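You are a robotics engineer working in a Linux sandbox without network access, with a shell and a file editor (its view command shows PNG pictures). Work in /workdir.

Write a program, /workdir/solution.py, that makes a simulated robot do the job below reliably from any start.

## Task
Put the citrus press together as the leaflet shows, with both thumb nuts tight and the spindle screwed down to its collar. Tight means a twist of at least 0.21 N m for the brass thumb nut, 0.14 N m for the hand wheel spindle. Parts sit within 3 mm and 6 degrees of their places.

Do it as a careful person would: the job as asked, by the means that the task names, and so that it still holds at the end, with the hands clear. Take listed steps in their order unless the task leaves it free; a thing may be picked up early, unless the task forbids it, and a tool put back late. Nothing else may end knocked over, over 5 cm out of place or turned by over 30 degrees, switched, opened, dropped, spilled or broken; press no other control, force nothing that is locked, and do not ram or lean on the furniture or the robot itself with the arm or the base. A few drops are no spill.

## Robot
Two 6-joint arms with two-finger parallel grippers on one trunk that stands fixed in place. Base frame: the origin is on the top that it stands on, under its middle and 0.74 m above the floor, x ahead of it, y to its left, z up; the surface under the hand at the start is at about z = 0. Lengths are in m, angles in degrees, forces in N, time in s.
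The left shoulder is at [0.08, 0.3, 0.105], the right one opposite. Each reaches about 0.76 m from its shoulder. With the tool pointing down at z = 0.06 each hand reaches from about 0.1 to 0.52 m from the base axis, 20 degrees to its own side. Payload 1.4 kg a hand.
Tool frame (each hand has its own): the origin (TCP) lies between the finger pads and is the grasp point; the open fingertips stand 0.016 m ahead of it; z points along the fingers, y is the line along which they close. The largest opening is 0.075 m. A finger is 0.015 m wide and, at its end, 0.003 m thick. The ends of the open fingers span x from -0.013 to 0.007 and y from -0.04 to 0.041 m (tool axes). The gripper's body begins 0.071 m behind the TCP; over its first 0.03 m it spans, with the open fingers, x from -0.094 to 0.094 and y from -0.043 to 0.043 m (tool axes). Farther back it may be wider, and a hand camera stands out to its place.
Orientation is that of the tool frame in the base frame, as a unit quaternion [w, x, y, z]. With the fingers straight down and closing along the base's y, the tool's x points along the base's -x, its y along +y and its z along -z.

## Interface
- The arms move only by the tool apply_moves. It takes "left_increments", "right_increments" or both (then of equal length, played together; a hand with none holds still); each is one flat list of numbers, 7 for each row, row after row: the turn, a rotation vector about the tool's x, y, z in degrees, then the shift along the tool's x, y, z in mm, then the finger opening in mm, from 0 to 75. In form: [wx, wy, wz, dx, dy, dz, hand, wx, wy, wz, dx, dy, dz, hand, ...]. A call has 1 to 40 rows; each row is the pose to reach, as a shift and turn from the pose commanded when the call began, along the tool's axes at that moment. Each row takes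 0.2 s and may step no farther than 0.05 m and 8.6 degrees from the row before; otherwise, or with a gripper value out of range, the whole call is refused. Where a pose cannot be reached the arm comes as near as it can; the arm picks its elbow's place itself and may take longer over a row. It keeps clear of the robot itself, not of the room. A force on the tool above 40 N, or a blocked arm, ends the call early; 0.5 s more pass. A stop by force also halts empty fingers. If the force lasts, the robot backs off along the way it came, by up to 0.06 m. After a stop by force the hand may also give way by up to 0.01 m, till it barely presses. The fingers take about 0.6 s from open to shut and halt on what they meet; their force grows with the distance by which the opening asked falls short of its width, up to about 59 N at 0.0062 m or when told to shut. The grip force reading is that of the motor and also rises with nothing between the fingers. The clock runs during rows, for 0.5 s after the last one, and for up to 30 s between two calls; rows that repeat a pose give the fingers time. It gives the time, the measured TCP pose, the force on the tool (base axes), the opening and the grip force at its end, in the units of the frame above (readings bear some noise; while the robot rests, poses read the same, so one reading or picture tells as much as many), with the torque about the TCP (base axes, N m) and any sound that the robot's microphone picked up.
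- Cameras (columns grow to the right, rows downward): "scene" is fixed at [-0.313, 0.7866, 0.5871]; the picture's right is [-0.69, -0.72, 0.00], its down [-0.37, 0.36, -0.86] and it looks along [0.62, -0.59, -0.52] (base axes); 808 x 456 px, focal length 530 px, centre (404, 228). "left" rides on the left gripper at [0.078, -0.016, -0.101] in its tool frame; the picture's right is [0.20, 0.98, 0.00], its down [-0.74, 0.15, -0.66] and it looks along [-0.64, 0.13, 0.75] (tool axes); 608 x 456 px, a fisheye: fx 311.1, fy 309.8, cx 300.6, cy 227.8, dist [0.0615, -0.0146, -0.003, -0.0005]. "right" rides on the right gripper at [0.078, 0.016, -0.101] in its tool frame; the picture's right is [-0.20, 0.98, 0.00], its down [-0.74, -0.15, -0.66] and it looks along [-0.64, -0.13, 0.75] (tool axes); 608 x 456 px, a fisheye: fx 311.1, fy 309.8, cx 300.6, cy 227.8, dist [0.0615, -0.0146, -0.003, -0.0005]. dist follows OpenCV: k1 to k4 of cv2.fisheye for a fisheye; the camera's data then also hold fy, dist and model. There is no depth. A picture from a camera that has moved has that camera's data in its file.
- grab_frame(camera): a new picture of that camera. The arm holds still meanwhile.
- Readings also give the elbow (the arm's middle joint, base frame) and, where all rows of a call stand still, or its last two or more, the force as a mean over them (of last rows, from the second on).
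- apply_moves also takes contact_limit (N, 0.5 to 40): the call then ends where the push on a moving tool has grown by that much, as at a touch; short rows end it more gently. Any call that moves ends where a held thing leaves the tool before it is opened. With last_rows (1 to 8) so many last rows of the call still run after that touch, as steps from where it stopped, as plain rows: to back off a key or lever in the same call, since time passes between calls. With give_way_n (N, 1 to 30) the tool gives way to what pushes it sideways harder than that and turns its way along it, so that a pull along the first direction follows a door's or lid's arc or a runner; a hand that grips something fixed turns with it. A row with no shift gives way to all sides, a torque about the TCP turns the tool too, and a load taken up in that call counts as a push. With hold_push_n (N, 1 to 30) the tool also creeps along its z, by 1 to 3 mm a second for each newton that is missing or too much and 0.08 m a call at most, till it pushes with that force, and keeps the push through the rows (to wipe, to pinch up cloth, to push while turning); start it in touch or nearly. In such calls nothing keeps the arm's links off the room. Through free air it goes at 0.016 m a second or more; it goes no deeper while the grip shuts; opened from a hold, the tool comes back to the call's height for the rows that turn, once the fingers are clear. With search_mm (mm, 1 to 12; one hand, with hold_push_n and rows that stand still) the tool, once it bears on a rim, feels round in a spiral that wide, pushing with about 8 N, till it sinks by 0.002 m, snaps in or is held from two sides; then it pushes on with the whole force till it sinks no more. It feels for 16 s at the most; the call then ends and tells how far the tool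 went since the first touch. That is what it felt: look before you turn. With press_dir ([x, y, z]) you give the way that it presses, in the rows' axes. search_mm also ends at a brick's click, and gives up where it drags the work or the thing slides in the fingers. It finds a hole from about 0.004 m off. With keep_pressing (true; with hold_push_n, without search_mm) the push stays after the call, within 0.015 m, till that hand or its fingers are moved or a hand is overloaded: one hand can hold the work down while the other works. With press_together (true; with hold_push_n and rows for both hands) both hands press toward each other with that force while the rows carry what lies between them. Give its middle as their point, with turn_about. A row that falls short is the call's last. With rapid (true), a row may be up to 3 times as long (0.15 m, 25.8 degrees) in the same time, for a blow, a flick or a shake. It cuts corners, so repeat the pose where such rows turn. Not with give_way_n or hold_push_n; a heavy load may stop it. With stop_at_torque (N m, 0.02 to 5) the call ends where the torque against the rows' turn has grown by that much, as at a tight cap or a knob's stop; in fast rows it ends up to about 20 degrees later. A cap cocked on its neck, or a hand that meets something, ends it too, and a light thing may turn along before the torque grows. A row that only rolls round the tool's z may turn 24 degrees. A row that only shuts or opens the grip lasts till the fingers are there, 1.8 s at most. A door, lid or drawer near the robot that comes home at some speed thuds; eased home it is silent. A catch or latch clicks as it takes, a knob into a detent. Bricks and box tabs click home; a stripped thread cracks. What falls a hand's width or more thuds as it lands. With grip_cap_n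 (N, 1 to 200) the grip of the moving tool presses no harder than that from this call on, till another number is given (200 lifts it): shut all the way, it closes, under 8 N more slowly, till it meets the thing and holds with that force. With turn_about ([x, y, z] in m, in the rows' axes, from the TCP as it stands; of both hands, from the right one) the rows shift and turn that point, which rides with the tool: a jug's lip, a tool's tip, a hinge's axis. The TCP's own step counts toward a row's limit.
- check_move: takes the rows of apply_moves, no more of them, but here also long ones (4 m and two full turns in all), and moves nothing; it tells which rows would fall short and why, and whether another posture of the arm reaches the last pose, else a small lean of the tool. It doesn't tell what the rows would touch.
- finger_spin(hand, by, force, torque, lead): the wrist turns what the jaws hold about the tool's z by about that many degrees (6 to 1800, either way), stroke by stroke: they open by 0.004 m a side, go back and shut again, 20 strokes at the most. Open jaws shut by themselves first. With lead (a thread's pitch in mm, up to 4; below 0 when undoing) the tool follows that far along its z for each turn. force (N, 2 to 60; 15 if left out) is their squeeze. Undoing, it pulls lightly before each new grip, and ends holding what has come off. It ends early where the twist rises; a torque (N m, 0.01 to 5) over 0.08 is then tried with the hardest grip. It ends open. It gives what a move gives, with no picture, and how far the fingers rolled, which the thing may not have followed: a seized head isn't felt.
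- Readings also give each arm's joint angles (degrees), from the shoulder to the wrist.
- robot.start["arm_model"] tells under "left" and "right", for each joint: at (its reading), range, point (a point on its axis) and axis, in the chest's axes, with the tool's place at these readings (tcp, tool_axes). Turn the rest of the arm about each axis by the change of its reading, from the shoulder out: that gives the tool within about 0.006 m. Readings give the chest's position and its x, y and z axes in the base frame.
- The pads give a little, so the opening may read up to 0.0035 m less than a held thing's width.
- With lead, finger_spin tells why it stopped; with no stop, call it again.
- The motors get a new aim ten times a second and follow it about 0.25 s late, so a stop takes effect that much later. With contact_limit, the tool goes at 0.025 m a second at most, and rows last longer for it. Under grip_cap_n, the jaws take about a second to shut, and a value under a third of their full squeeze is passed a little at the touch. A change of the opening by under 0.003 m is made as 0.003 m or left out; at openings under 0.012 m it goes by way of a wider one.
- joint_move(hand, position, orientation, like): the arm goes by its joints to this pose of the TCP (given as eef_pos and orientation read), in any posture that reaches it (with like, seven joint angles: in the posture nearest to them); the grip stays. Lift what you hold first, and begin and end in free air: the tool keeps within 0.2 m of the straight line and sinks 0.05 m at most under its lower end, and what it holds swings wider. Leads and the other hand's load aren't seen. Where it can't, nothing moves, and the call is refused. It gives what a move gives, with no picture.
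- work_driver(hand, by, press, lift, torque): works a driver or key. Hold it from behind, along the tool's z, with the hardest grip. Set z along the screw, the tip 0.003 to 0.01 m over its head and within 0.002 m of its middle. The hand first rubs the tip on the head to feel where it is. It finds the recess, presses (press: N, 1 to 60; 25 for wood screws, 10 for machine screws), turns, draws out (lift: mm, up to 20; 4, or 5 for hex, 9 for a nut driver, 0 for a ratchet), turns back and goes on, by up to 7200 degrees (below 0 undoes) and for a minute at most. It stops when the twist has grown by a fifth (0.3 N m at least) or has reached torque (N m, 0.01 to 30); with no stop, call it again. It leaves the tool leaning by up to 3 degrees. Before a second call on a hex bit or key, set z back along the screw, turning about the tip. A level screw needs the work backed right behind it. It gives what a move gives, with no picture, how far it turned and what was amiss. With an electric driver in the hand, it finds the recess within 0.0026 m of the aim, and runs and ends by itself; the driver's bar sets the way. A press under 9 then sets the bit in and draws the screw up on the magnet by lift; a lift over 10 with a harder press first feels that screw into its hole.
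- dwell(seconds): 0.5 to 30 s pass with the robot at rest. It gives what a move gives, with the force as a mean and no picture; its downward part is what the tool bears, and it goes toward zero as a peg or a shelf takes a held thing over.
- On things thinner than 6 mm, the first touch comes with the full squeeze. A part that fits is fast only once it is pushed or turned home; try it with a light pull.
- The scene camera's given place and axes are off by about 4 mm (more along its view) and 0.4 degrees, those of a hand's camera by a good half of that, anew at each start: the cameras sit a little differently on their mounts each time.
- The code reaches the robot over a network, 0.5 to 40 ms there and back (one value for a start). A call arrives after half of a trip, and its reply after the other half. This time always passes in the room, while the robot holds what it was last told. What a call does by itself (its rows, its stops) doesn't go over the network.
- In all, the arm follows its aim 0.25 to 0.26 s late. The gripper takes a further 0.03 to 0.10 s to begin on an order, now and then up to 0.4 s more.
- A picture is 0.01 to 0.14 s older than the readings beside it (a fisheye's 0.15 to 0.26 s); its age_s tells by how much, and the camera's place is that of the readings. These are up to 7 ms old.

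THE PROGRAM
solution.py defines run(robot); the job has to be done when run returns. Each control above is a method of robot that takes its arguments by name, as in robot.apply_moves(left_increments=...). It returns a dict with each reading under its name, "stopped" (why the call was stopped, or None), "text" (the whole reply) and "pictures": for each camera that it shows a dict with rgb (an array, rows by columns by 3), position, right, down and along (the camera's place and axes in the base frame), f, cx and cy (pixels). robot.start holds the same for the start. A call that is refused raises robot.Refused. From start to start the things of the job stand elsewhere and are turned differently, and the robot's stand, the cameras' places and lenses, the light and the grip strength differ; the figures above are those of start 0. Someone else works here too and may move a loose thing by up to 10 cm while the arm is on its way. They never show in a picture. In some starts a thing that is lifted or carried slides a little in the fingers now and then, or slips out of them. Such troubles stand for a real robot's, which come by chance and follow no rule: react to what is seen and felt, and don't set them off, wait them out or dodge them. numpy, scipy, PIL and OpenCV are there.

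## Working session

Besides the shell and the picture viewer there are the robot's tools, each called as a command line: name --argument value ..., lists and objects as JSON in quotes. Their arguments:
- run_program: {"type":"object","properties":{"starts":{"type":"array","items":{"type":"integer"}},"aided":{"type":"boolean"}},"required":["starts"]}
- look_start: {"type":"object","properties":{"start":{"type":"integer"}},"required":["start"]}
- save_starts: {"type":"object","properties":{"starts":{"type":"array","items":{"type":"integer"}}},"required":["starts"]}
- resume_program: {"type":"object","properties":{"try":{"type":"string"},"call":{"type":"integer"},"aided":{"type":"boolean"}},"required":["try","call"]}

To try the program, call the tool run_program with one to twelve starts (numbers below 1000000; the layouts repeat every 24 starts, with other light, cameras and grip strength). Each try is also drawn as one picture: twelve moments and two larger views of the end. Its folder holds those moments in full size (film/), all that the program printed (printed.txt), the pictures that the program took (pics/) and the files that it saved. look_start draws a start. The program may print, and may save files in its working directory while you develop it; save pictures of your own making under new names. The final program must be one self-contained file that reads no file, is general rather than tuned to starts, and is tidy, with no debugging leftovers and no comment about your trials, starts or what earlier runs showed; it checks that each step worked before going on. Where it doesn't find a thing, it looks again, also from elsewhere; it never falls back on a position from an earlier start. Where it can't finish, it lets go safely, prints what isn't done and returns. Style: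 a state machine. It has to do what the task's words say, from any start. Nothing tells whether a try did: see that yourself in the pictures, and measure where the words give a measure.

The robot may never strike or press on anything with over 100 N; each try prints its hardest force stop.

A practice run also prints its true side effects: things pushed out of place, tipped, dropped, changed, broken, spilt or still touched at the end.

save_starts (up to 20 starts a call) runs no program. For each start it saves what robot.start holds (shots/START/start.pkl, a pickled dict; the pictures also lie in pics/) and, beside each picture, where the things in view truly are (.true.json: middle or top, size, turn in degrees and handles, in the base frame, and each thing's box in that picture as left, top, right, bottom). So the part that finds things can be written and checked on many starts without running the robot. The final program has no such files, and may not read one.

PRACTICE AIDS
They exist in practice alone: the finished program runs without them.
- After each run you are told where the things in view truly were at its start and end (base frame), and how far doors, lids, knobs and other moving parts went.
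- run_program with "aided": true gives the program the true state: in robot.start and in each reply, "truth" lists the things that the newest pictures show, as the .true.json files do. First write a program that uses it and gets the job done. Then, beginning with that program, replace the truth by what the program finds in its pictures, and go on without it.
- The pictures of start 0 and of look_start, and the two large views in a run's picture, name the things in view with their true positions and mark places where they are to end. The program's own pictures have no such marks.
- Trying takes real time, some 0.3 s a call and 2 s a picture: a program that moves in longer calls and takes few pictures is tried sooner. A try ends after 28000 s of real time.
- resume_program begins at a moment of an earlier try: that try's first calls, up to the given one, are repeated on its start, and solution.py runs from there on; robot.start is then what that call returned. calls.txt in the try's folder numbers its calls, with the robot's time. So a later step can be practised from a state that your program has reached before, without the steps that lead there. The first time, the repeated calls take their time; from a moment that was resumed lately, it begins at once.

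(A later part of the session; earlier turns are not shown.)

```bash
cd /workdir; cat src/00_head.py src/10_geometry.py src/20_parts.py
```

```text
"""Put the citrus press together with two arms.

The program is a state machine (class Job, at the end). It rests on three layers:

* Scene: a Kalman filter over the arms' calibration and the pose of every part. It is fed by
  fitting the parts' outlines to the edges in the hand cameras' pictures.
* Planner: grasps, viewpoints and routes that keep clear of everything in the scene.
* Rig: motion with allowance for the joints' friction, and pictures.

Lengths are in mm and angles in degrees. Poses are 4 x 4 matrices. A twist is a rotation vector
followed by a shift.
"""
from dataclasses import dataclass, field

import cv2
import numpy as np
from scipy.ndimage import distance_transform_edt
from scipy.sparse.csgraph import dijkstra
from scipy.spatial import ConvexHull
from scipy.spatial.transform import Rotation

cv2.setNumThreads(1)
RANDOM = np.random.default_rng(0)


class Setback(Exception):
    """A step did not work; the state machine decides how to go on."""


# ---------------------------------------------------------------------------------------------
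# Poses and solids
# ---------------------------------------------------------------------------------------------
X, Y, Z = 0, 1, 2


def turn(axis, degrees):
    """Rotation about a coordinate axis; an array of angles gives an array of poses."""
    angle = np.radians(degrees)
    i, j = (axis + 1) % 3, (axis + 2) % 3
    pose = np.zeros(np.shape(angle) + (4, 4))
    pose[..., axis, axis] = pose[..., 3, 3] = 1
    pose[..., i, i] = pose[..., j, j] = np.cos(angle)
    pose[..., j, i] = np.sin(angle)
    pose[..., i, j] = -pose[..., j, i]
    return pose


def shift(x=0.0, y=0.0, z=0.0):
    """Translation; arrays of coordinates give an array of poses."""
    offset = np.stack(np.broadcast_arrays(x, y, z), -1)
    pose = turn(Z, np.zeros(offset.shape[:-1]))
    pose[..., :3, 3] = offset
    return pose


def pose_of(rotation, position):
    pose = shift(*np.moveaxis(np.asarray(position, float), -1, 0))
    pose[..., :3, :3] = rotation
    return pose


def inverse(pose):
    back = np.swapaxes(pose[..., :3, :3], -1, -2)
    return pose_of(back, -(back @ pose[..., :3, 3:])[..., 0])


def carry(pose, points):
    """The points (n x 3), moved by a pose or by each of an array of poses."""
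    return np.asarray(points, float) @ np.swapaxes(pose[..., :3, :3], -1, -2) + pose[..., None, :3, 3]


def twisted(twist):
    twist = np.asarray(twist, float)
    return pose_of(Rotation.from_rotvec(twist[..., :3], degrees=True).as_matrix(), twist[..., 3:])


def twist_of(pose):
    spin = Rotation.from_matrix(pose[..., :3, :3]).as_rotvec(degrees=True)
    return np.concatenate([spin, pose[..., :3, 3]], -1)


def adjoint(pose):
    """The matrix that takes a twist in the pose's own axes to the outer frame."""
    rotation = pose[:3, :3]
    lever = np.radians(np.cross(pose[:3, 3], rotation.T).T)
    return np.block([[rotation, np.zeros((3, 3))], [lever, rotation]])


def length(vectors):
    return np.sqrt(np.einsum('...i,...i', vectors, vectors))


def unit(vectors):
    return vectors / np.maximum(length(vectors), 1e-9)[..., None]


def heading(vector):
    return np.degrees(np.arctan2(vector[..., 1], vector[..., 0]))


def angle_between(a, b):
    return np.degrees(np.arccos(np.clip((unit(a) * unit(b)).sum(-1), -1, 1)))


def along(start, end, spacing):
    """Points spread over a straight edge, with its direction at each."""
    count = max(1, int(round(length(end - start) / spacing)))
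    points = start + ((np.arange(count) + 0.5) / count)[:, None] * (end - start)
    return points, np.tile(unit(end - start), (count, 1))


SKIN = 0.8  # a surface this near before a point does not hide it


class Lathe:
    """A solid of revolution, from its closed (radius, height) profile, running anticlockwise.

    The corners listed in `smooth` are rounded and show no edge.
    """

    def __init__(self, profile, x=0.0, smooth=()):
        self.profile = np.array(profile, float)
        self.at = np.array([x, 0.0, 0.0])
        self.smooth = smooth
        self.low = self.profile[:, 1].min()
        self.radius, self.high = self.profile.max(0)
        inside = np.zeros((int(2 * (self.high - self.low)) + 201, int(2 * self.radius) + 101), np.uint8)
        cv2.fillPoly(inside, [np.round(2 * (self.profile + [0, 50 - self.low])).astype(np.int32)], 1)
        self.gaps = (distance_transform_edt(1 - inside) - distance_transform_edt(inside)) / 2

    def corners(self):
        return self.at + [(x, y, z) for x in (-self.radius, self.radius)
                          for y in (-self.radius, self.radius) for z in (self.low, self.high)]

    def gap(self, points):
        """Distance of the points from the solid (true up to 50 mm, below zero inside)."""
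        row = np.clip(2 * (points[:, 2] - self.low) + 100.5, 0, self.gaps.shape[0] - 1)
        column = np.minimum(2 * np.hypot(points[:, 0] - self.at[0], points[:, 1]) + 0.5, self.gaps.shape[1] - 1)
        return self.gaps[row.astype(int), column.astype(int)]

    def outline(self, eye, spacing):
        """Points and directions along the rims, and along the flanks as seen from the eye."""
        pieces, eye = [], eye - self.at
        for index, (radius, height) in enumerate(self.profile):
            if radius > 0 and index not in self.smooth:
                count = 4 * max(2, int(round(np.pi * radius / spacing / 2)))
                angle = (np.arange(count) + 0.5) * 2 * np.pi / count
                cos, sin = np.cos(angle), np.sin(angle)
                pieces.append((np.c_[radius * cos, radius * sin, np.full(count, height)], np.c_[-sin, cos, 0 * sin]))
        for (r0, z0), (r1, z1) in zip(self.profile, self.profile[1:]):
            if z1 - z0 < 1.5 or r0 + r1 == 0:
                continue
            grazing = (r0 + (r1 - r0) * (eye[2] - z0) / (z1 - z0)) / max(np.hypot(eye[0], eye[1]), 1e-6)
            if abs(grazing) < 1:
                for angle in np.arctan2(eye[1], eye[0]) + np.arccos(grazing) * np.array([1, -1]):
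                    cos, sin = np.cos(angle), np.sin(angle)
                    pieces.append(along(np.array([r0 * cos, r0 * sin, z0]), np.array([r1 * cos, r1 * sin, z1]), spacing))
        points, directions = map(np.vstack, zip(*pieces))
        return points + self.at, directions

    def hides(self, eye, points):
        """Whether the solid lies between the eye and each point."""
        ray, eye = points - eye, eye - self.at
        reach = length(ray)[:, None]
        dx, dy, dz = (ray / reach).T[:, :, None]
        (r0, z0), (r1, z1) = self.profile.T, np.roll(self.profile, -1, 0).T
        flat = z0 == z1
        slope = (r1 - r0) / np.where(flat, 1, z1 - z0)
        radius = r0 + slope * (eye[2] - z0)
        a = dx * dx + dy * dy - (slope * dz) ** 2
        b = eye[0] * dx + eye[1] * dy - radius * slope * dz
        root = b * b - a * (eye[0] ** 2 + eye[1] ** 2 - radius ** 2)
        with np.errstate(divide='ignore', invalid='ignore'):
            run = (z0 - eye[2]) / dz
            hit = flat & (run > 0) & (run < reach - SKIN)
            across = np.hypot(eye[0] + run * dx, eye[1] + run * dy)
            hit &= (across - r0) * (across - r1) < 0
            for sign in (1, -1):
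                run = (sign * np.sqrt(root) - b) / a
                height = eye[2] + run * dz
                hit |= ~flat & (run > 0) & (run < reach - SKIN) & ((height - z0) * (height - z1) < 0)
        return hit.any(1)


class Block:
    """A convex solid with flat faces, from its corners."""

    def __init__(self, corners):
        self.points = np.array(corners, float)
        self.faces = np.unique(ConvexHull(self.points).equations.round(6), axis=0)
        touching = np.abs(self.points @ self.faces[:, :3].T + self.faces[:, 3]) < 1e-2
        self.edges = np.argwhere(np.triu(touching.astype(int) @ touching.T >= 2, 1))

    def corners(self):
        return self.points

    def gap(self, points):
        return (points @ self.faces[:, :3].T + self.faces[:, 3]).max(1)

    def outline(self, eye, spacing):
        return tuple(map(np.vstack, zip(*[along(*self.points[edge], spacing) for edge in self.edges])))

    def hides(self, eye, points):
        ray = points - eye
        reach = length(ray)
        closing = (ray / reach[:, None]) @ self.faces[:, :3].T
        run = -(self.faces[:, :3] @ eye + self.faces[:, 3]) / np.where(closing == 0, 1e-12, closing)
        enter = np.where(closing < 0, run, 0).max(1)
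        return enter < np.minimum(np.where(closing < 0, np.inf, run).min(1), reach) - SKIN


def box(x, y, z):
    return Block([(i, j, k) for i in x for j in y for k in z])


def tube(outer, inner, low, high, x=0.0):
    return Lathe([(inner, low), (outer, low), (outer, high), (inner, high)], x)


class Shape:
    """A rigid thing made of solids."""

    def __init__(self, *solids):
        self.solids = solids
        corners = np.vstack([solid.corners() for solid in solids])
        self.low, self.high = corners.min(0), corners.max(0)
        self.middle = (self.low + self.high) / 2
        self.size = length(self.high - self.low) / 2

    def gap(self, points):
        return np.min([solid.gap(points) for solid in self.solids], 0)

    def hides(self, eye, points):
        ray = unit(points - eye)
        passing = np.flatnonzero(length(np.cross(ray, self.middle - eye)) < self.size)
        hidden = np.zeros(len(points), bool)
        if len(passing):
            hidden[passing] = np.any([solid.hides(eye, points[passing]) for solid in self.solids], 0)
        return hidden

    def edges(self, eye, spacing):
        return tuple(map(np.vstack, zip(*[solid.outline(eye, spacing) for solid in self.solids])))

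    def outline(self, eye, spacing):
        """The edge points that the thing itself does not hide, with their directions."""
        points, directions = self.edges(eye, spacing)
        shown = ~self.hides(eye, points)
        return points[shown], directions[shown]


# ---------------------------------------------------------------------------------------------
# The parts. Each has its origin in the middle of its underside, with z up as it is fitted.
# ---------------------------------------------------------------------------------------------
POST = 72.0  # the posts stand this far to either side of the base's middle
POST_TOP = 241.0


@dataclass(eq=False)
class Kind:
    name: str
    shape: Shape
    period: float = 0  # it looks the same after this turn about z; 0 if it is round
    colour: str = 'steel'
    patch: tuple = (0, 0, 0)  # a point of the part near which that colour shows from above
    rests: list = field(default_factory=lambda: [shift()])  # how it may lie on the table


def post(x):
    return Lathe([(0, 16), (8.9, 16), (8.9, 112), (4.95, 112), (4.95, 226), (3.5, 226), (3.5, POST_TOP),
                  (0, POST_TOP)], x)


BASE = Kind('base', Shape(box((-95, 95), (-60, 60), (0, 16)), tube(32.4, 28.9, 16, 20.4), post(POST), post(-POST)),
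            180, 'green', (0, 0, 16))
CUP = Kind('cup', Shape(Lathe([(0, 0), (25.6, 0), (29, 50), (26.8, 50), (23.6, 2), (0, 2)])))
SIEVE = Kind('sieve', Shape(Lathe([(0, 0), (18.8, 0), (26.5, 14), (29.5, 14), (29.5, 26), (26.3, 26), (16.4, 2.6),
                                   (0, 2.6)])), 0, 'yellow', (0, 0, 20))
CRADLE = Kind('cradle', Shape(tube(39.8, 32, 0, 12), tube(12.7, 5.4, 0, 12, POST), tube(12.7, 5.4, 0, 12, -POST),
                              box((38, 61), (-7.9, 7.9), (1, 11.4)), box((-61, -38), (-7.9, 7.9), (1, 11.4))), 180)
FUNNEL = Kind('funnel', Shape(Lathe([(9.8, 0), (13.8, 0), (13.8, 6), (30.5, 22), (30.5, 28), (36, 28), (36, 44),
                                     (33, 44), (33, 31), (27.2, 31), (27.2, 24), (9.8, 7)])))
CONE = Kind('cone', Shape(Lathe([(0, 0), (31.5, 0), (31.5, 3), (22.6, 3), (22.6, 24), (17.5, 33.8), (8.1, 39.4),
                                 (0, 41)], smooth=(4, 5, 6))), 0, 'orange', (0, 0, 20))
DOME = Kind('dome', Shape(Lathe([(0, 0), (30.5, 0), (30.5, 25.5), (24.4, 37.4), (22, 39.8), (9.8, 45.3), (9.8, 58),
                                 (0, 58)], smooth=(3, 4))))
SLEEVE = Kind('sleeve', Shape(tube(9.1, 5.2, 0, 90)), 0, 'black', (0, 0, 50))
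YOKE = Kind('yoke', Shape(tube(17, 5.9, 0, 14), tube(12.6, 5.3, 0, 14, POST), tube(12.6, 5.3, 0, 14, -POST),
                          box((14, 62), (-8, 8), (1, 13.5)), box((-62, -14), (-8, 8), (1, 13.5))),
            180, 'green', (0, 0, 12))
NUT = Kind('nut', Shape(Lathe([(3.7, 0), (8.6, 0), (8.6, 5.7), (14, 5.7), (14, 15.3), (3.7, 15.3)])),
           0, 'brass', (0, 0, 12))
SPINDLE = Kind('spindle', Shape(Lathe([(0, 0), (3, 0), (5.5, 8), (5.5, 33), (11, 33), (11, 39), (5.5, 39), (5.5, 61),
                                       (24, 61), (24, 77.5), (0, 77.5)], smooth=(2,))),
               0, 'black', (0, 0, 69), [shift(z=3) @ turn(Y, 72)])
BOARD = Kind('peg board', Shape(box((-85, 85), (-28, 28), (0, 9.6)), box((35, 75), (-20, 20), (9.6, 50))),
             360, 'beech', (55, 0, 48))
LEAFLET = Kind('leaflet', Shape(Block([(x, y, z) for x in (-210, 210) for y, z in ((-96, 0), (40, 265), (96, 0))])),
               360, 'white', (0, -80, 30))
```

```bash
cd /workdir; cat src/30_arm.py src/40_vision.py
```

```text
# ---------------------------------------------------------------------------------------------
# The arms: kinematics, calibration and bulk
# ---------------------------------------------------------------------------------------------
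UPPER_ARM, FOREARM, FOREARM_RISE, WRIST_LINK = 264.0, 245.0, 60.0, 74.0
WRIST_TO_TOOL = turn(Y, 90) @ shift(44, 0, 166.3)
JOINT_AXES = (Z, Y, Y, Y, Z, X)
STIFFNESS = np.radians([80, 80, 80, 10, 10, 10])  # N m per degree
FRICTION = np.array([0.3, 0.6, 0.45, 0.65, 0.45, 0.35])  # degrees by which a moving joint trails
LINK_MASSES = ((1, 1.4, (0, 0, 132)), (2, 0.9, (147, 0, 91)), (3, 0.45, (74, 0, 50)), (4, 0.4, (0, 0, 0)),
               (5, 0.55, (70, 0, -8)))  # link, kg, centre

# What is calibrated for each arm, with its expected value and spread: each joint's zero, its sag
# per N m, its backlash, its passing error, and the twists of the arm's foot and of the camera.
ZERO, SAG, BACKLASH, PASSING, FOOT, MOUNT = (slice(i, i + 6) for i in range(0, 36, 6))
CALIBRATION, CALIBRATION_SPREAD = np.array([
    [(0, 0, 0, 0, 0, 0), (0.6, 0.7, 0.7, 2.8, 2.3, 2.8)],
    [(0.08, 0.05, 0.03, 0.24, 0.10, 0.03), (0.04, 0.02, 0.02, 0.08, 0.05, 0.03)],
    [(0.09, 0.06, 0, 0.05, 0.17, 0.07), (0.04, 0.04, 0.01, 0.08, 0.04, 0.04)],
    [(0, 0, 0, 0, 0, 0), (0.08, 0.06, 0.06, 0.12, 0.12, 0.12)],
    [(0, -1, 0, 0, 0, -1.5), (0.3, 0.45, 0.2, 10, 5, 2.5)],
    [(0, 0, 0, 0, 0, 0), (0.25, 0.25, 0.25, 2, 2, 2)]]).transpose(1, 0, 2).reshape(2, -1)

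OPEN = 75.0
FINGER_ENDS = np.array([(7, 0, 16), (-8, 0, 16)], float)
FINGER_BALLS = np.array([(2, 2, 11, 5), (-4, 2, 11, 5), (1, 3, 1, 6), (-9, 3, 1, 6), (0, 5, -12, 7), (-12, 5, -12, 7),
                         (-23, 4, -12, 6), (-2, 9, -28, 10), (-20, 9, -28, 10), (-37, 8, -30, 9), (-5, 12, -48, 13),
                         (-28, 12, -48, 13), (-52, 12, -50, 13), (-76, 12, -58, 13), (-5, 12, -66, 13)], float)
FINGER_SHAPE = Shape(
    Block([(x, y, 17) for x in (8.5, -9) for y in (-1, 4.5)] + [(x, y, -15) for x in (8.5, -40) for y in (-1, 8.5)]),
    Block([(x, y, -15) for x in (8.5, -40) for y in (-1, 8.5)]
          + [(x, y, z) for x in (8.5, -80) for y in (-1, 25.5) for z in (-55, -74)]))
PALM_SHAPE = Shape(box((-94, 9), (-48, 48), (-100, -63)))
LINK_BALLS = {3: [(74, 0, 65, 37), (39, 0, 45, 30), (0, 0, 0, 40)],
              2: [(x, 0, 60, 38) for x in (200, 160, 120, 80)] + [(30, 0, 40, 55), (0, 0, 0, 55)],
              1: [(0, 0, z, 42) for z in (200, 150, 100, 50)]}


def link_poses(root, q):
    """Poses of the six links and of the tool, for joint angles q (... x 6)."""
    offsets = (shift(), shift(20), shift(z=UPPER_ARM) @ turn(Y, -90), shift(FOREARM, 0, FOREARM_RISE),
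               shift(WRIST_LINK), shift())
    poses = [root]
    for joint, (offset, axis) in enumerate(zip(offsets, JOINT_AXES)):
        poses.append(poses[-1] @ offset @ turn(axis, q[..., joint]))
    return poses[1:] + [poses[-1] @ WRIST_TO_TOOL]


def joint_angles(root, tool):
    """The joint angles that give a tool pose (or each of an array); NaN where out of reach."""
    wrist = inverse(root) @ tool @ inverse(WRIST_TO_TOOL)
    swing = heading(wrist[..., :3, 3])
    wrist = turn(Z, -swing) @ wrist
    pitch = np.arctan2(-wrist[..., 2, 0], wrist[..., 0, 0])
    out = wrist[..., 0, 3] - 20 - WRIST_LINK * np.cos(pitch)
    up = wrist[..., 2, 3] + WRIST_LINK * np.sin(pitch)
    forearm = np.hypot(FOREARM, FOREARM_RISE)
    bend = (out ** 2 + up ** 2 - UPPER_ARM ** 2 - forearm ** 2) / (2 * UPPER_ARM * forearm)
    bend = np.arccos(np.where(np.abs(bend) <= 1, bend, np.nan))
    shoulder = np.arctan2(out, up) - np.arctan2(forearm * np.sin(bend), UPPER_ARM + forearm * np.cos(bend))
    elbow = bend + np.arctan2(FOREARM_RISE, FOREARM)
    return np.degrees(np.stack([np.radians(swing), shoulder, elbow, pitch - shoulder - elbow + np.pi / 2,
                                np.arcsin(np.clip(wrist[..., 1, 0], -1, 1)),
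                                np.arctan2(-wrist[..., 1, 2], wrist[..., 1, 1])], -1))


def joint_twists(links):
    """The twist in the base frame (6 x 6) that one degree of each joint gives."""
    return np.array([adjoint(link)[:, axis] for link, axis in zip(links, JOINT_AXES)]).T


def weight_torques(links):
    """The torque (N m) with which the arm's own weight loads each joint."""
    torques = np.zeros(links[0].shape[:-2] + (6,))
    for link, mass, centre in LINK_MASSES:
        centre = carry(links[link], [centre])[..., 0, :]
        for joint in range(1, link + 1):
            moment = np.cross(centre - links[joint][..., :3, 3], [0, 0, -0.00981 * mass])
            torques[..., joint] += (moment * links[joint][..., :3, JOINT_AXES[joint]]).sum(-1)
    return torques


def pointing(azimuth, tilt):
    """Tool orientation with the fingers tilted from straight down toward an azimuth."""
    return turn(Z, azimuth) @ turn(Y, 180 - np.asarray(tilt, float))


def camera_pose(picture):
    axes = np.array([picture['right'], picture['down'], picture['along']]).T
    return pose_of(Rotation.from_matrix(axes).as_matrix(), 1000 * np.asarray(picture['position']))


class Arm:
    """One arm: its readings, what it was told, and its true pose by the calibration so far.

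    Joint angles named q are true ones; `read` and `aim` are as the robot reckons them.
    """

    def __init__(self, name, start, slot):
        self.name, self.side = name, 1 if name == 'left' else -1
        self.slot = slice(slot, slot + len(CALIBRATION))
        self.calibration = CALIBRATION.copy()
        chest = pose_of(np.array(start['chest axes']).T, 1000 * np.array(start['chest position']))
        self.foot = chest @ shift(60, 300 * self.side, -105)
        self.drawn_root = self.foot @ shift(z=105)
        self.limits = np.array([(-135, 135), (-80, 110), (20, 172), (-88, 88), (-84, 84), (-118, 118)], float)
        self.take(start)
        self.aim, self.bias, self.grip, self.load = self.read.copy(), np.zeros(6), OPEN, None
        self.drawn_mount = inverse(self.drawn_tool(self.read)) @ camera_pose(start['pictures'][name])
        camera = self.drawn_mount[:3, 3]
        self.hand_balls = np.array([(x, y, -82, 23) for x in (-14, -44, -74) for y in (-24, 24)]
                                   + [(-44, 0, z, 33) for z in (-115, -145, -175)]
                                   + [(x, camera[1] * x / 78, -120 + x / 7, 13) for x in (0, 25, 50)]
                                   + [(*(camera + [6, 0, -7]), 21)])

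    def take(self, reply):
        """Take over the readings; the joint angles are refined by the finer reading of the TCP."""
        angles = reply[self.name + '_joint angles']
        read = np.array([-self.side * angles[0], angles[1], angles[3], angles[4], self.side * (angles[5] - 90),
                         -self.side * angles[6]])
        links = link_poses(self.drawn_root, read)
        slopes = (adjoint(shift(*-links[-1][:3, 3])) @ joint_twists(links))[3:]
        missing = 1000 * np.array(reply[self.name + '_eef_pos']) - links[-1][:3, 3]
        self.read = read + slopes.T @ np.linalg.solve(slopes @ slopes.T + np.eye(3), missing)
        self.opening = 1000 * reply[self.name + '_opening']
        self.squeeze = reply[self.name + '_gripper_force']

    def drawn_tool(self, read):
        return link_poses(self.drawn_root, read)[-1]

    def error_terms(self, read, lag):
        """What each joint's zero, sag, backlash and passing error add to its reading."""
        torque = weight_torques(link_poses(self.drawn_root, read)) - STIFFNESS * lag
        return np.stack([np.ones_like(torque), torque, np.tanh(torque / 0.1), np.ones_like(torque)], -2)

    def joint_error(self, read, lag=0.0):
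        return (self.error_terms(read, lag) * self.calibration[:FOOT.start].reshape(4, 6)).sum(-2)

    def reading_for(self, q):
        return q - self.joint_error(q - self.calibration[ZERO])

    @property
    def q(self):
        return self.read + self.joint_error(self.read, self.aim - self.read)

    @property
    def root(self):
        return self.foot @ twisted(self.calibration[FOOT]) @ shift(z=105)

    @property
    def mount(self):
        return self.drawn_mount @ twisted(self.calibration[MOUNT])

    def tool(self, q=None):
        return link_poses(self.root, self.q if q is None else q)[-1]

    def solve(self, tool):
        return joint_angles(self.root, tool)

    def leeway(self, q):
        """How many degrees the nearest joint is from its limit."""
        read = q - self.calibration[ZERO]
        room = np.minimum(np.minimum(read, q + 2) - self.limits[:, 0], self.limits[:, 1] - np.maximum(read, q - 2))
        out = 20 + UPPER_ARM * np.sin(np.radians(q[..., 1])) + FOREARM * np.sin(np.radians(q[..., 1] + q[..., 2]))
        out += WRIST_LINK * np.sin(np.radians(q[..., 1:4].sum(-1))) - FOREARM_RISE * np.cos(np.radians(q[..., 1] + q[..., 2]))
        return np.nan_to_num(np.minimum(room.min(-1), (out - 50) / 4), nan=-90)

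    def balls(self, q, opening, load=()):
        """Centres (n x k x 3) and radii of balls that fill a load, the hand and the arm, in this order."""
        links = link_poses(self.root, np.atleast_2d(q))
        finger = FINGER_BALLS + [0, opening / 2, 0, 0]
        sets = [(links[-1], np.vstack([np.reshape(load, (-1, 4)), finger, finger * [1, -1, 1, 1], self.hand_balls]))]
        sets += [(links[link], np.array(balls, float)) for link, balls in LINK_BALLS.items()]
        return (np.concatenate([carry(pose, balls[:, :3]) for pose, balls in sets], 1),
                np.concatenate([balls[:, 3] for _, balls in sets]))


def hand_shapes(tool, opening):
    """The palm and the fingers as (shape, pose) pairs."""
    return [(PALM_SHAPE, tool), (FINGER_SHAPE, tool @ shift(y=opening / 2)),
            (FINGER_SHAPE, tool @ shift(y=-opening / 2) @ np.diag([1.0, -1, 1, 1]))]


# ---------------------------------------------------------------------------------------------
# Pictures
# ---------------------------------------------------------------------------------------------
# Each colour as a range of brightness, redness and blueness (logarithms, against the table's).
COLOURS = {
    'green': ((-1.1, 0.3), (-1.2, -0.13), (-0.32, 0.08)),
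    'yellow': ((-0.5, 0.9), (0.06, 0.32), (-4, -0.55)),
    'brass': ((-1.0, 0.9), (0.1, 0.38), (-4, -0.4)),
    'orange': ((-1.0, 0.9), (0.36, 1.5), (-4, -0.18)),
    'beech': ((-0.6, 1.0), (0.1, 0.34), (-0.45, -0.09)),
    'black': ((-4, -0.5), (-0.1, 0.22), (-0.2, 0.15)),
    'white': ((0.15, 2), (-0.03, 0.09), (-0.07, 0.07)),
}


def sample(image, pixels):
    pixels = pixels.astype(np.float32)
    return cv2.remap(image, pixels[..., 0], pixels[..., 1], cv2.INTER_LINEAR)


class View:
    """A hand camera's picture, with the state of both arms when it was taken."""

    def __init__(self, picture, arm, other):
        self.arm, self.read, self.lag, self.opening = arm, arm.read, arm.aim - arm.read, arm.opening
        self.other_hand = hand_shapes(other.tool(), other.opening)
        centres, radii = other.balls(other.q, other.opening)
        self.other_arm = centres[0, 2 * len(FINGER_BALLS):], radii[2 * len(FINGER_BALLS):]
        self.focal = np.array([picture['f'], picture['fy']])
        self.centre = np.array([picture['cx'], picture['cy']])
        self.distortion = np.r_[picture['dist'][::-1], 1]
        self.rgb = picture['rgb']
        self.size = np.array(self.rgb.shape[1::-1])
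        self.work = {}

    def camera(self):
        return self.arm.tool(self.read + self.arm.joint_error(self.read, self.lag)) @ self.arm.mount

    def pixels(self, points):
        """Where points, given in the camera's axes, show in the picture."""
        across = np.hypot(points[..., 0], points[..., 1]) + 1e-9
        angle = np.arctan2(across, points[..., 2])
        radius = angle * np.polyval(self.distortion, np.minimum(angle ** 2, 1.8))
        return points[..., :2] * (radius / across)[..., None] * self.focal + self.centre

    def covers(self, pixels):
        return ((pixels > 4) & (pixels < self.size - 5)).all(-1) & (length(pixels - self.centre) < 0.57 * self.size[0])

    def screened(self, points):
        """Whether the robot itself is in the way of points given in the base frame."""
        camera = self.camera()
        eye, hidden = camera[:3, 3], behind_balls(camera[:3, 3], points, *self.other_arm)
        for shape, pose in hand_shapes(camera @ inverse(self.arm.mount), self.opening) + self.other_hand:
            hidden |= shape.hides(carry(inverse(pose), [eye])[0], carry(inverse(pose), points))
        return hidden

    def slopes(self):
        """The colour gradients along the columns and the rows, and the square of their noise."""
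        if 'slopes' not in self.work:
            image = cv2.GaussianBlur(np.sqrt(self.rgb.astype(np.float32) * 255), (0, 0), 0.8)
            across, down = cv2.Sobel(image, -1, 1, 0) / 8, cv2.Sobel(image, -1, 0, 1) / 8
            noise = np.median((across[::4, ::4] ** 2 + down[::4, ::4] ** 2).sum(-1))
            self.work['slopes'] = across, down, 3 * noise + 2
        return self.work['slopes']

    def grain(self, blur):
        """For each pixel the cosine and sine of twice the edge normal's angle, scaled by its clarity."""
        if blur not in self.work:
            across, down, noise = self.slopes()
            uu, vv, uv = (across ** 2).sum(-1), (down ** 2).sum(-1), (across * down).sum(-1)
            grain = np.dstack([uu - vv, 2 * uv]) / (uu + vv + 3 * noise)[..., None]
            self.work[blur] = cv2.GaussianBlur(grain, (0, 0), blur)
        return self.work[blur]

    def colour(self, name):
        """Where the picture has that colour."""
        if 'tones' not in self.work:
            red, green, blue = cv2.split(np.log(cv2.GaussianBlur(self.rgb.astype(np.float32), (0, 0), 1) + 4))
            tones = np.dstack([green, red - green, blue - green])
            self.work['tones'] = tones - np.median(tones[:self.size[1] * 2 // 5:3, ::3], (0, 1))
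        low, high = np.array(COLOURS[name]).T
        return cv2.inRange(self.work['tones'], low, high).astype(np.float32) / 255

    def forget(self):
        """Free the memory of the derived images."""
        self.work = {}


def behind_balls(eye, points, centres, radii):
    ray, centres = points - eye, centres - eye
    nearest = np.clip(unit(ray) @ centres.T, 0, length(ray)[:, None])
    return (length(centres) ** 2 - 2 * nearest * (unit(ray) @ centres.T) + nearest ** 2 < radii ** 2).any(1)


class Outline:
    """Edge points of a thing in a picture, and how they move with a twist of the thing."""

    def __init__(self, view, relative, points, directions):
        self.view = view
        self.pixels = view.pixels(carry(relative, points))
        moves = np.stack([view.pixels(carry(relative, points + 0.01 * axis)) - self.pixels for axis in np.eye(3)], -1) * 100
        self.slopes = np.concatenate([np.radians(np.cross(points[:, None], moves)), moves], -1)
        tangents = unit(np.einsum('nij,nj->ni', moves, directions))
        self.normals = np.c_[-tangents[:, 1], tangents[:, 0]]
        self.normal_slopes = np.einsum('ni,nij->nj', self.normals, self.slopes)

    def doubt(self, covariance):
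        """By how many pixels the points may be off, given the covariance of the twist."""
        return np.sqrt(np.einsum('nij,jk,nik->n', self.slopes, covariance, self.slopes).mean())

    def search(self, covariance):
        """The likely twist that best lays the outline on the picture's edges, by an annealed random search."""
        some = RANDOM.permutation(len(self.pixels))[:150]
        root = np.linalg.cholesky(covariance + 1e-9 * np.eye(6))
        moves, (nx, ny) = self.slopes[some] @ root, self.normals[some].T
        doubled = np.c_[nx * nx - ny * ny, 2 * nx * ny]
        doubt, scale, best = self.doubt(covariance), 1.3, np.zeros((1, 6))
        count = int(np.clip(100 * doubt, 300, 2000))
        while doubt * scale > 0.7:
            trials = np.vstack([best, best[RANDOM.integers(len(best), size=count)] + scale * RANDOM.normal(size=(count, 6))])
            blur = 3 if doubt * scale > 8 else 1.5 if doubt * scale > 3 else 0.5
            grain = sample(self.view.grain(blur), self.pixels[some] + np.moveaxis(moves @ trials.T, 2, 0))
            score = (grain * doubled).sum(2).mean(1) - 0.002 * (trials ** 2).sum(1)
            best = trials[np.argsort(-score)[:count // 40]]
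            scale *= 0.55
        return root @ best[0]

    def find_edges(self, reach):
        """Look along each normal for edges that run the right way: their offsets and their clarity."""
        across, down, noise = self.view.slopes()
        offsets = np.arange(-reach, reach + 0.1, 0.5)
        pixels = self.pixels[:, None] + offsets[:, None] * self.normals[:, None]
        across, down = sample(across, pixels), sample(down, pixels)
        nx, ny = self.normals.T[:, :, None, None]
        normal, askew = length(across * nx + down * ny), length(down * nx - across * ny)[:, 1:-1]
        before, here, after = normal[:, :-2], normal[:, 1:-1], normal[:, 2:]
        peak = (here > before) & (here >= after)
        self.offsets = offsets[1:-1] + peak * 0.25 * (before - after) / np.minimum(before - 2 * here + after, -1e-6)
        self.clarity = peak * here ** 2 / (here ** 2 + 3 * askew ** 2 + 2 * noise)

    def match(self, twist, spread):
        """Match the points softly to the edges near them: the information on the twist and its pull."""
        likelihood = self.clarity * np.exp(-0.5 * ((self.offsets - (self.normal_slopes @ twist)[:, None]) / spread) ** 2)
        total = likelihood.sum(1)
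        weight = total / (total + 0.15) * np.minimum(self.clarity.max(1) + 0.1, 1) / max(spread, 0.7) ** 2
        offset = (likelihood * self.offsets).sum(1) / (total + 1e-12)
        self.agreement = likelihood.max(1)
        return self.normal_slopes.T * weight @ self.normal_slopes, self.normal_slopes.T @ (weight * offset)


class Overhead:
    """The evidence of several views, laid on a grid over the table at a number of heights."""

    CELL, COARSE, LEVEL, LEVELS = 3.0, 4, 6.0, 11

    def __init__(self, scene, views, low, high):
        self.low = np.array(low, float)
        columns, rows = np.ceil((np.array(high) - low) / self.CELL / self.COARSE).astype(int)
        self.size = (columns * self.COARSE, rows * self.COARSE)
        xy = np.stack(np.meshgrid(np.arange(columns), np.arange(rows)), -1)
        xy = self.low + self.CELL * (xy * self.COARSE + (self.COARSE - 1) / 2)
        self.views = []
        self.grain = np.zeros((self.LEVELS, *self.size[::-1]), np.complex64)
        self.weight = np.full(self.size[::-1], 1e-3, np.float32)
        for view in views:
            camera = view.camera()
            points = np.stack([np.dstack([xy, np.full((rows, columns), z * self.LEVEL)]) for z in range(self.LEVELS)])
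            pixels = view.pixels(carry(inverse(camera), points)).astype(np.float32)
            ray = camera[:3, 3] - points[2]
            shown = view.covers(pixels[0]) & view.covers(pixels[-1]) & (unit(ray)[..., 2] > 0.55)
            shown[shown] = ~scene.hidden(view, points[2][shown], scene.tall_things()) & ~view.screened(points[-2][shown])
            if not shown.any():
                continue
            weight = self.fine(shown * (unit(ray)[..., 2] * 300 / np.maximum(length(ray), 250)) ** 2)
            place = pixels[2, ..., 0] + 1j * pixels[2, ..., 1]
            spin = np.exp(2j * np.angle(np.gradient(place, axis=1) + 1j * np.gradient(place, axis=0)))
            spin = weight * (self.fine(spin.real) + 1j * self.fine(spin.imag))
            for level in range(self.LEVELS):
                self.grain[level] += spin * sample(view.grain(1.5), self.fine(pixels[level])).view(np.complex64)[..., 0].conj()
            self.weight += weight
            self.views.append((view, pixels, weight))
        self.grain /= self.weight + 0.05

    def fine(self, coarse):
        return cv2.resize(coarse.astype(np.float32), self.size)

    def colour(self, name, height):
        level = int(np.clip(round(height / self.LEVEL), 0, self.LEVELS - 1))
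        share = sum(weight * sample(view.colour(name), self.fine(pixels[level])) for view, pixels, weight in self.views)
        return share / (self.weight + 0.05)

    def candidates(self, kind, rest, free, count=4):
        """Poses at which the kind may lie in that way, with their scores, the best first."""
        patch = carry(rest, [kind.patch])[0]
        rest = shift(-patch[0], -patch[1]) @ rest
        points, directions = kind.shape.outline(carry(inverse(rest), [(0, 0, 1000)])[0], max(3, kind.shape.size / 12))
        points, directions = carry(rest, points), directions @ rest[:3, :3].T
        keep = np.flatnonzero((points[:, 2] < self.LEVELS * self.LEVEL - 3) & (np.abs(directions[:, 2]) < 0.9))
        keep = RANDOM.permutation(keep)[:140]
        levels = np.round(points[keep, 2] / self.LEVEL).astype(int).clip(0)
        places, normals = points[keep, :2] @ [1, 1j], -np.exp(-2j * np.radians(heading(directions[keep])))
        if kind.colour == 'steel':
            share = cv2.blur(np.abs(self.grain[3]), (25, 25)) * 8
        else:
            share = cv2.blur(self.colour(kind.colour, patch[2]), (7, 7))
        rows, columns = np.nonzero(share > 0.2)
        xy = self.low + self.CELL * np.c_[columns, rows]
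        keep = free(xy)
        rows, columns, xy = rows[keep], columns[keep], xy[keep]
        period = kind.period if rest[2, 2] ** 2 > 0.99 else 360
        yaws = np.arange(0, max(period, 1), np.clip(350 / kind.shape.size, 2, 8))
        scores = np.zeros((len(yaws), len(xy)), np.float32)
        margin = int(np.abs(places).max() / self.CELL) + 2
        grain = np.pad(self.grain, ((0, 0), (margin, margin), (margin, margin)))
        cells = (rows + margin) * grain.shape[2] + columns + margin
        for score, spin in zip(scores, np.exp(1j * np.radians(yaws))):
            moved = np.round(places * spin / self.CELL)
            for offset, normal in zip((levels * grain.shape[1] + moved.imag) * grain.shape[2] + moved.real, normals / spin ** 2):
                score += (grain.take(cells + int(offset)) * np.complex64(normal)).real
        best = scores.max(0) / len(places)
        if kind.colour != 'steel':
            best *= np.minimum(share[rows, columns] / 0.5, 1)
        found = []
        while len(found) < count and len(xy) and best.max() > 0.05:
            cell = best.argmax()
            found.append((best[cell], shift(*xy[cell]) @ turn(Z, yaws[scores[:, cell].argmax()]) @ rest))
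            best[length(xy - xy[cell]) < 15] = 0
        return found
```

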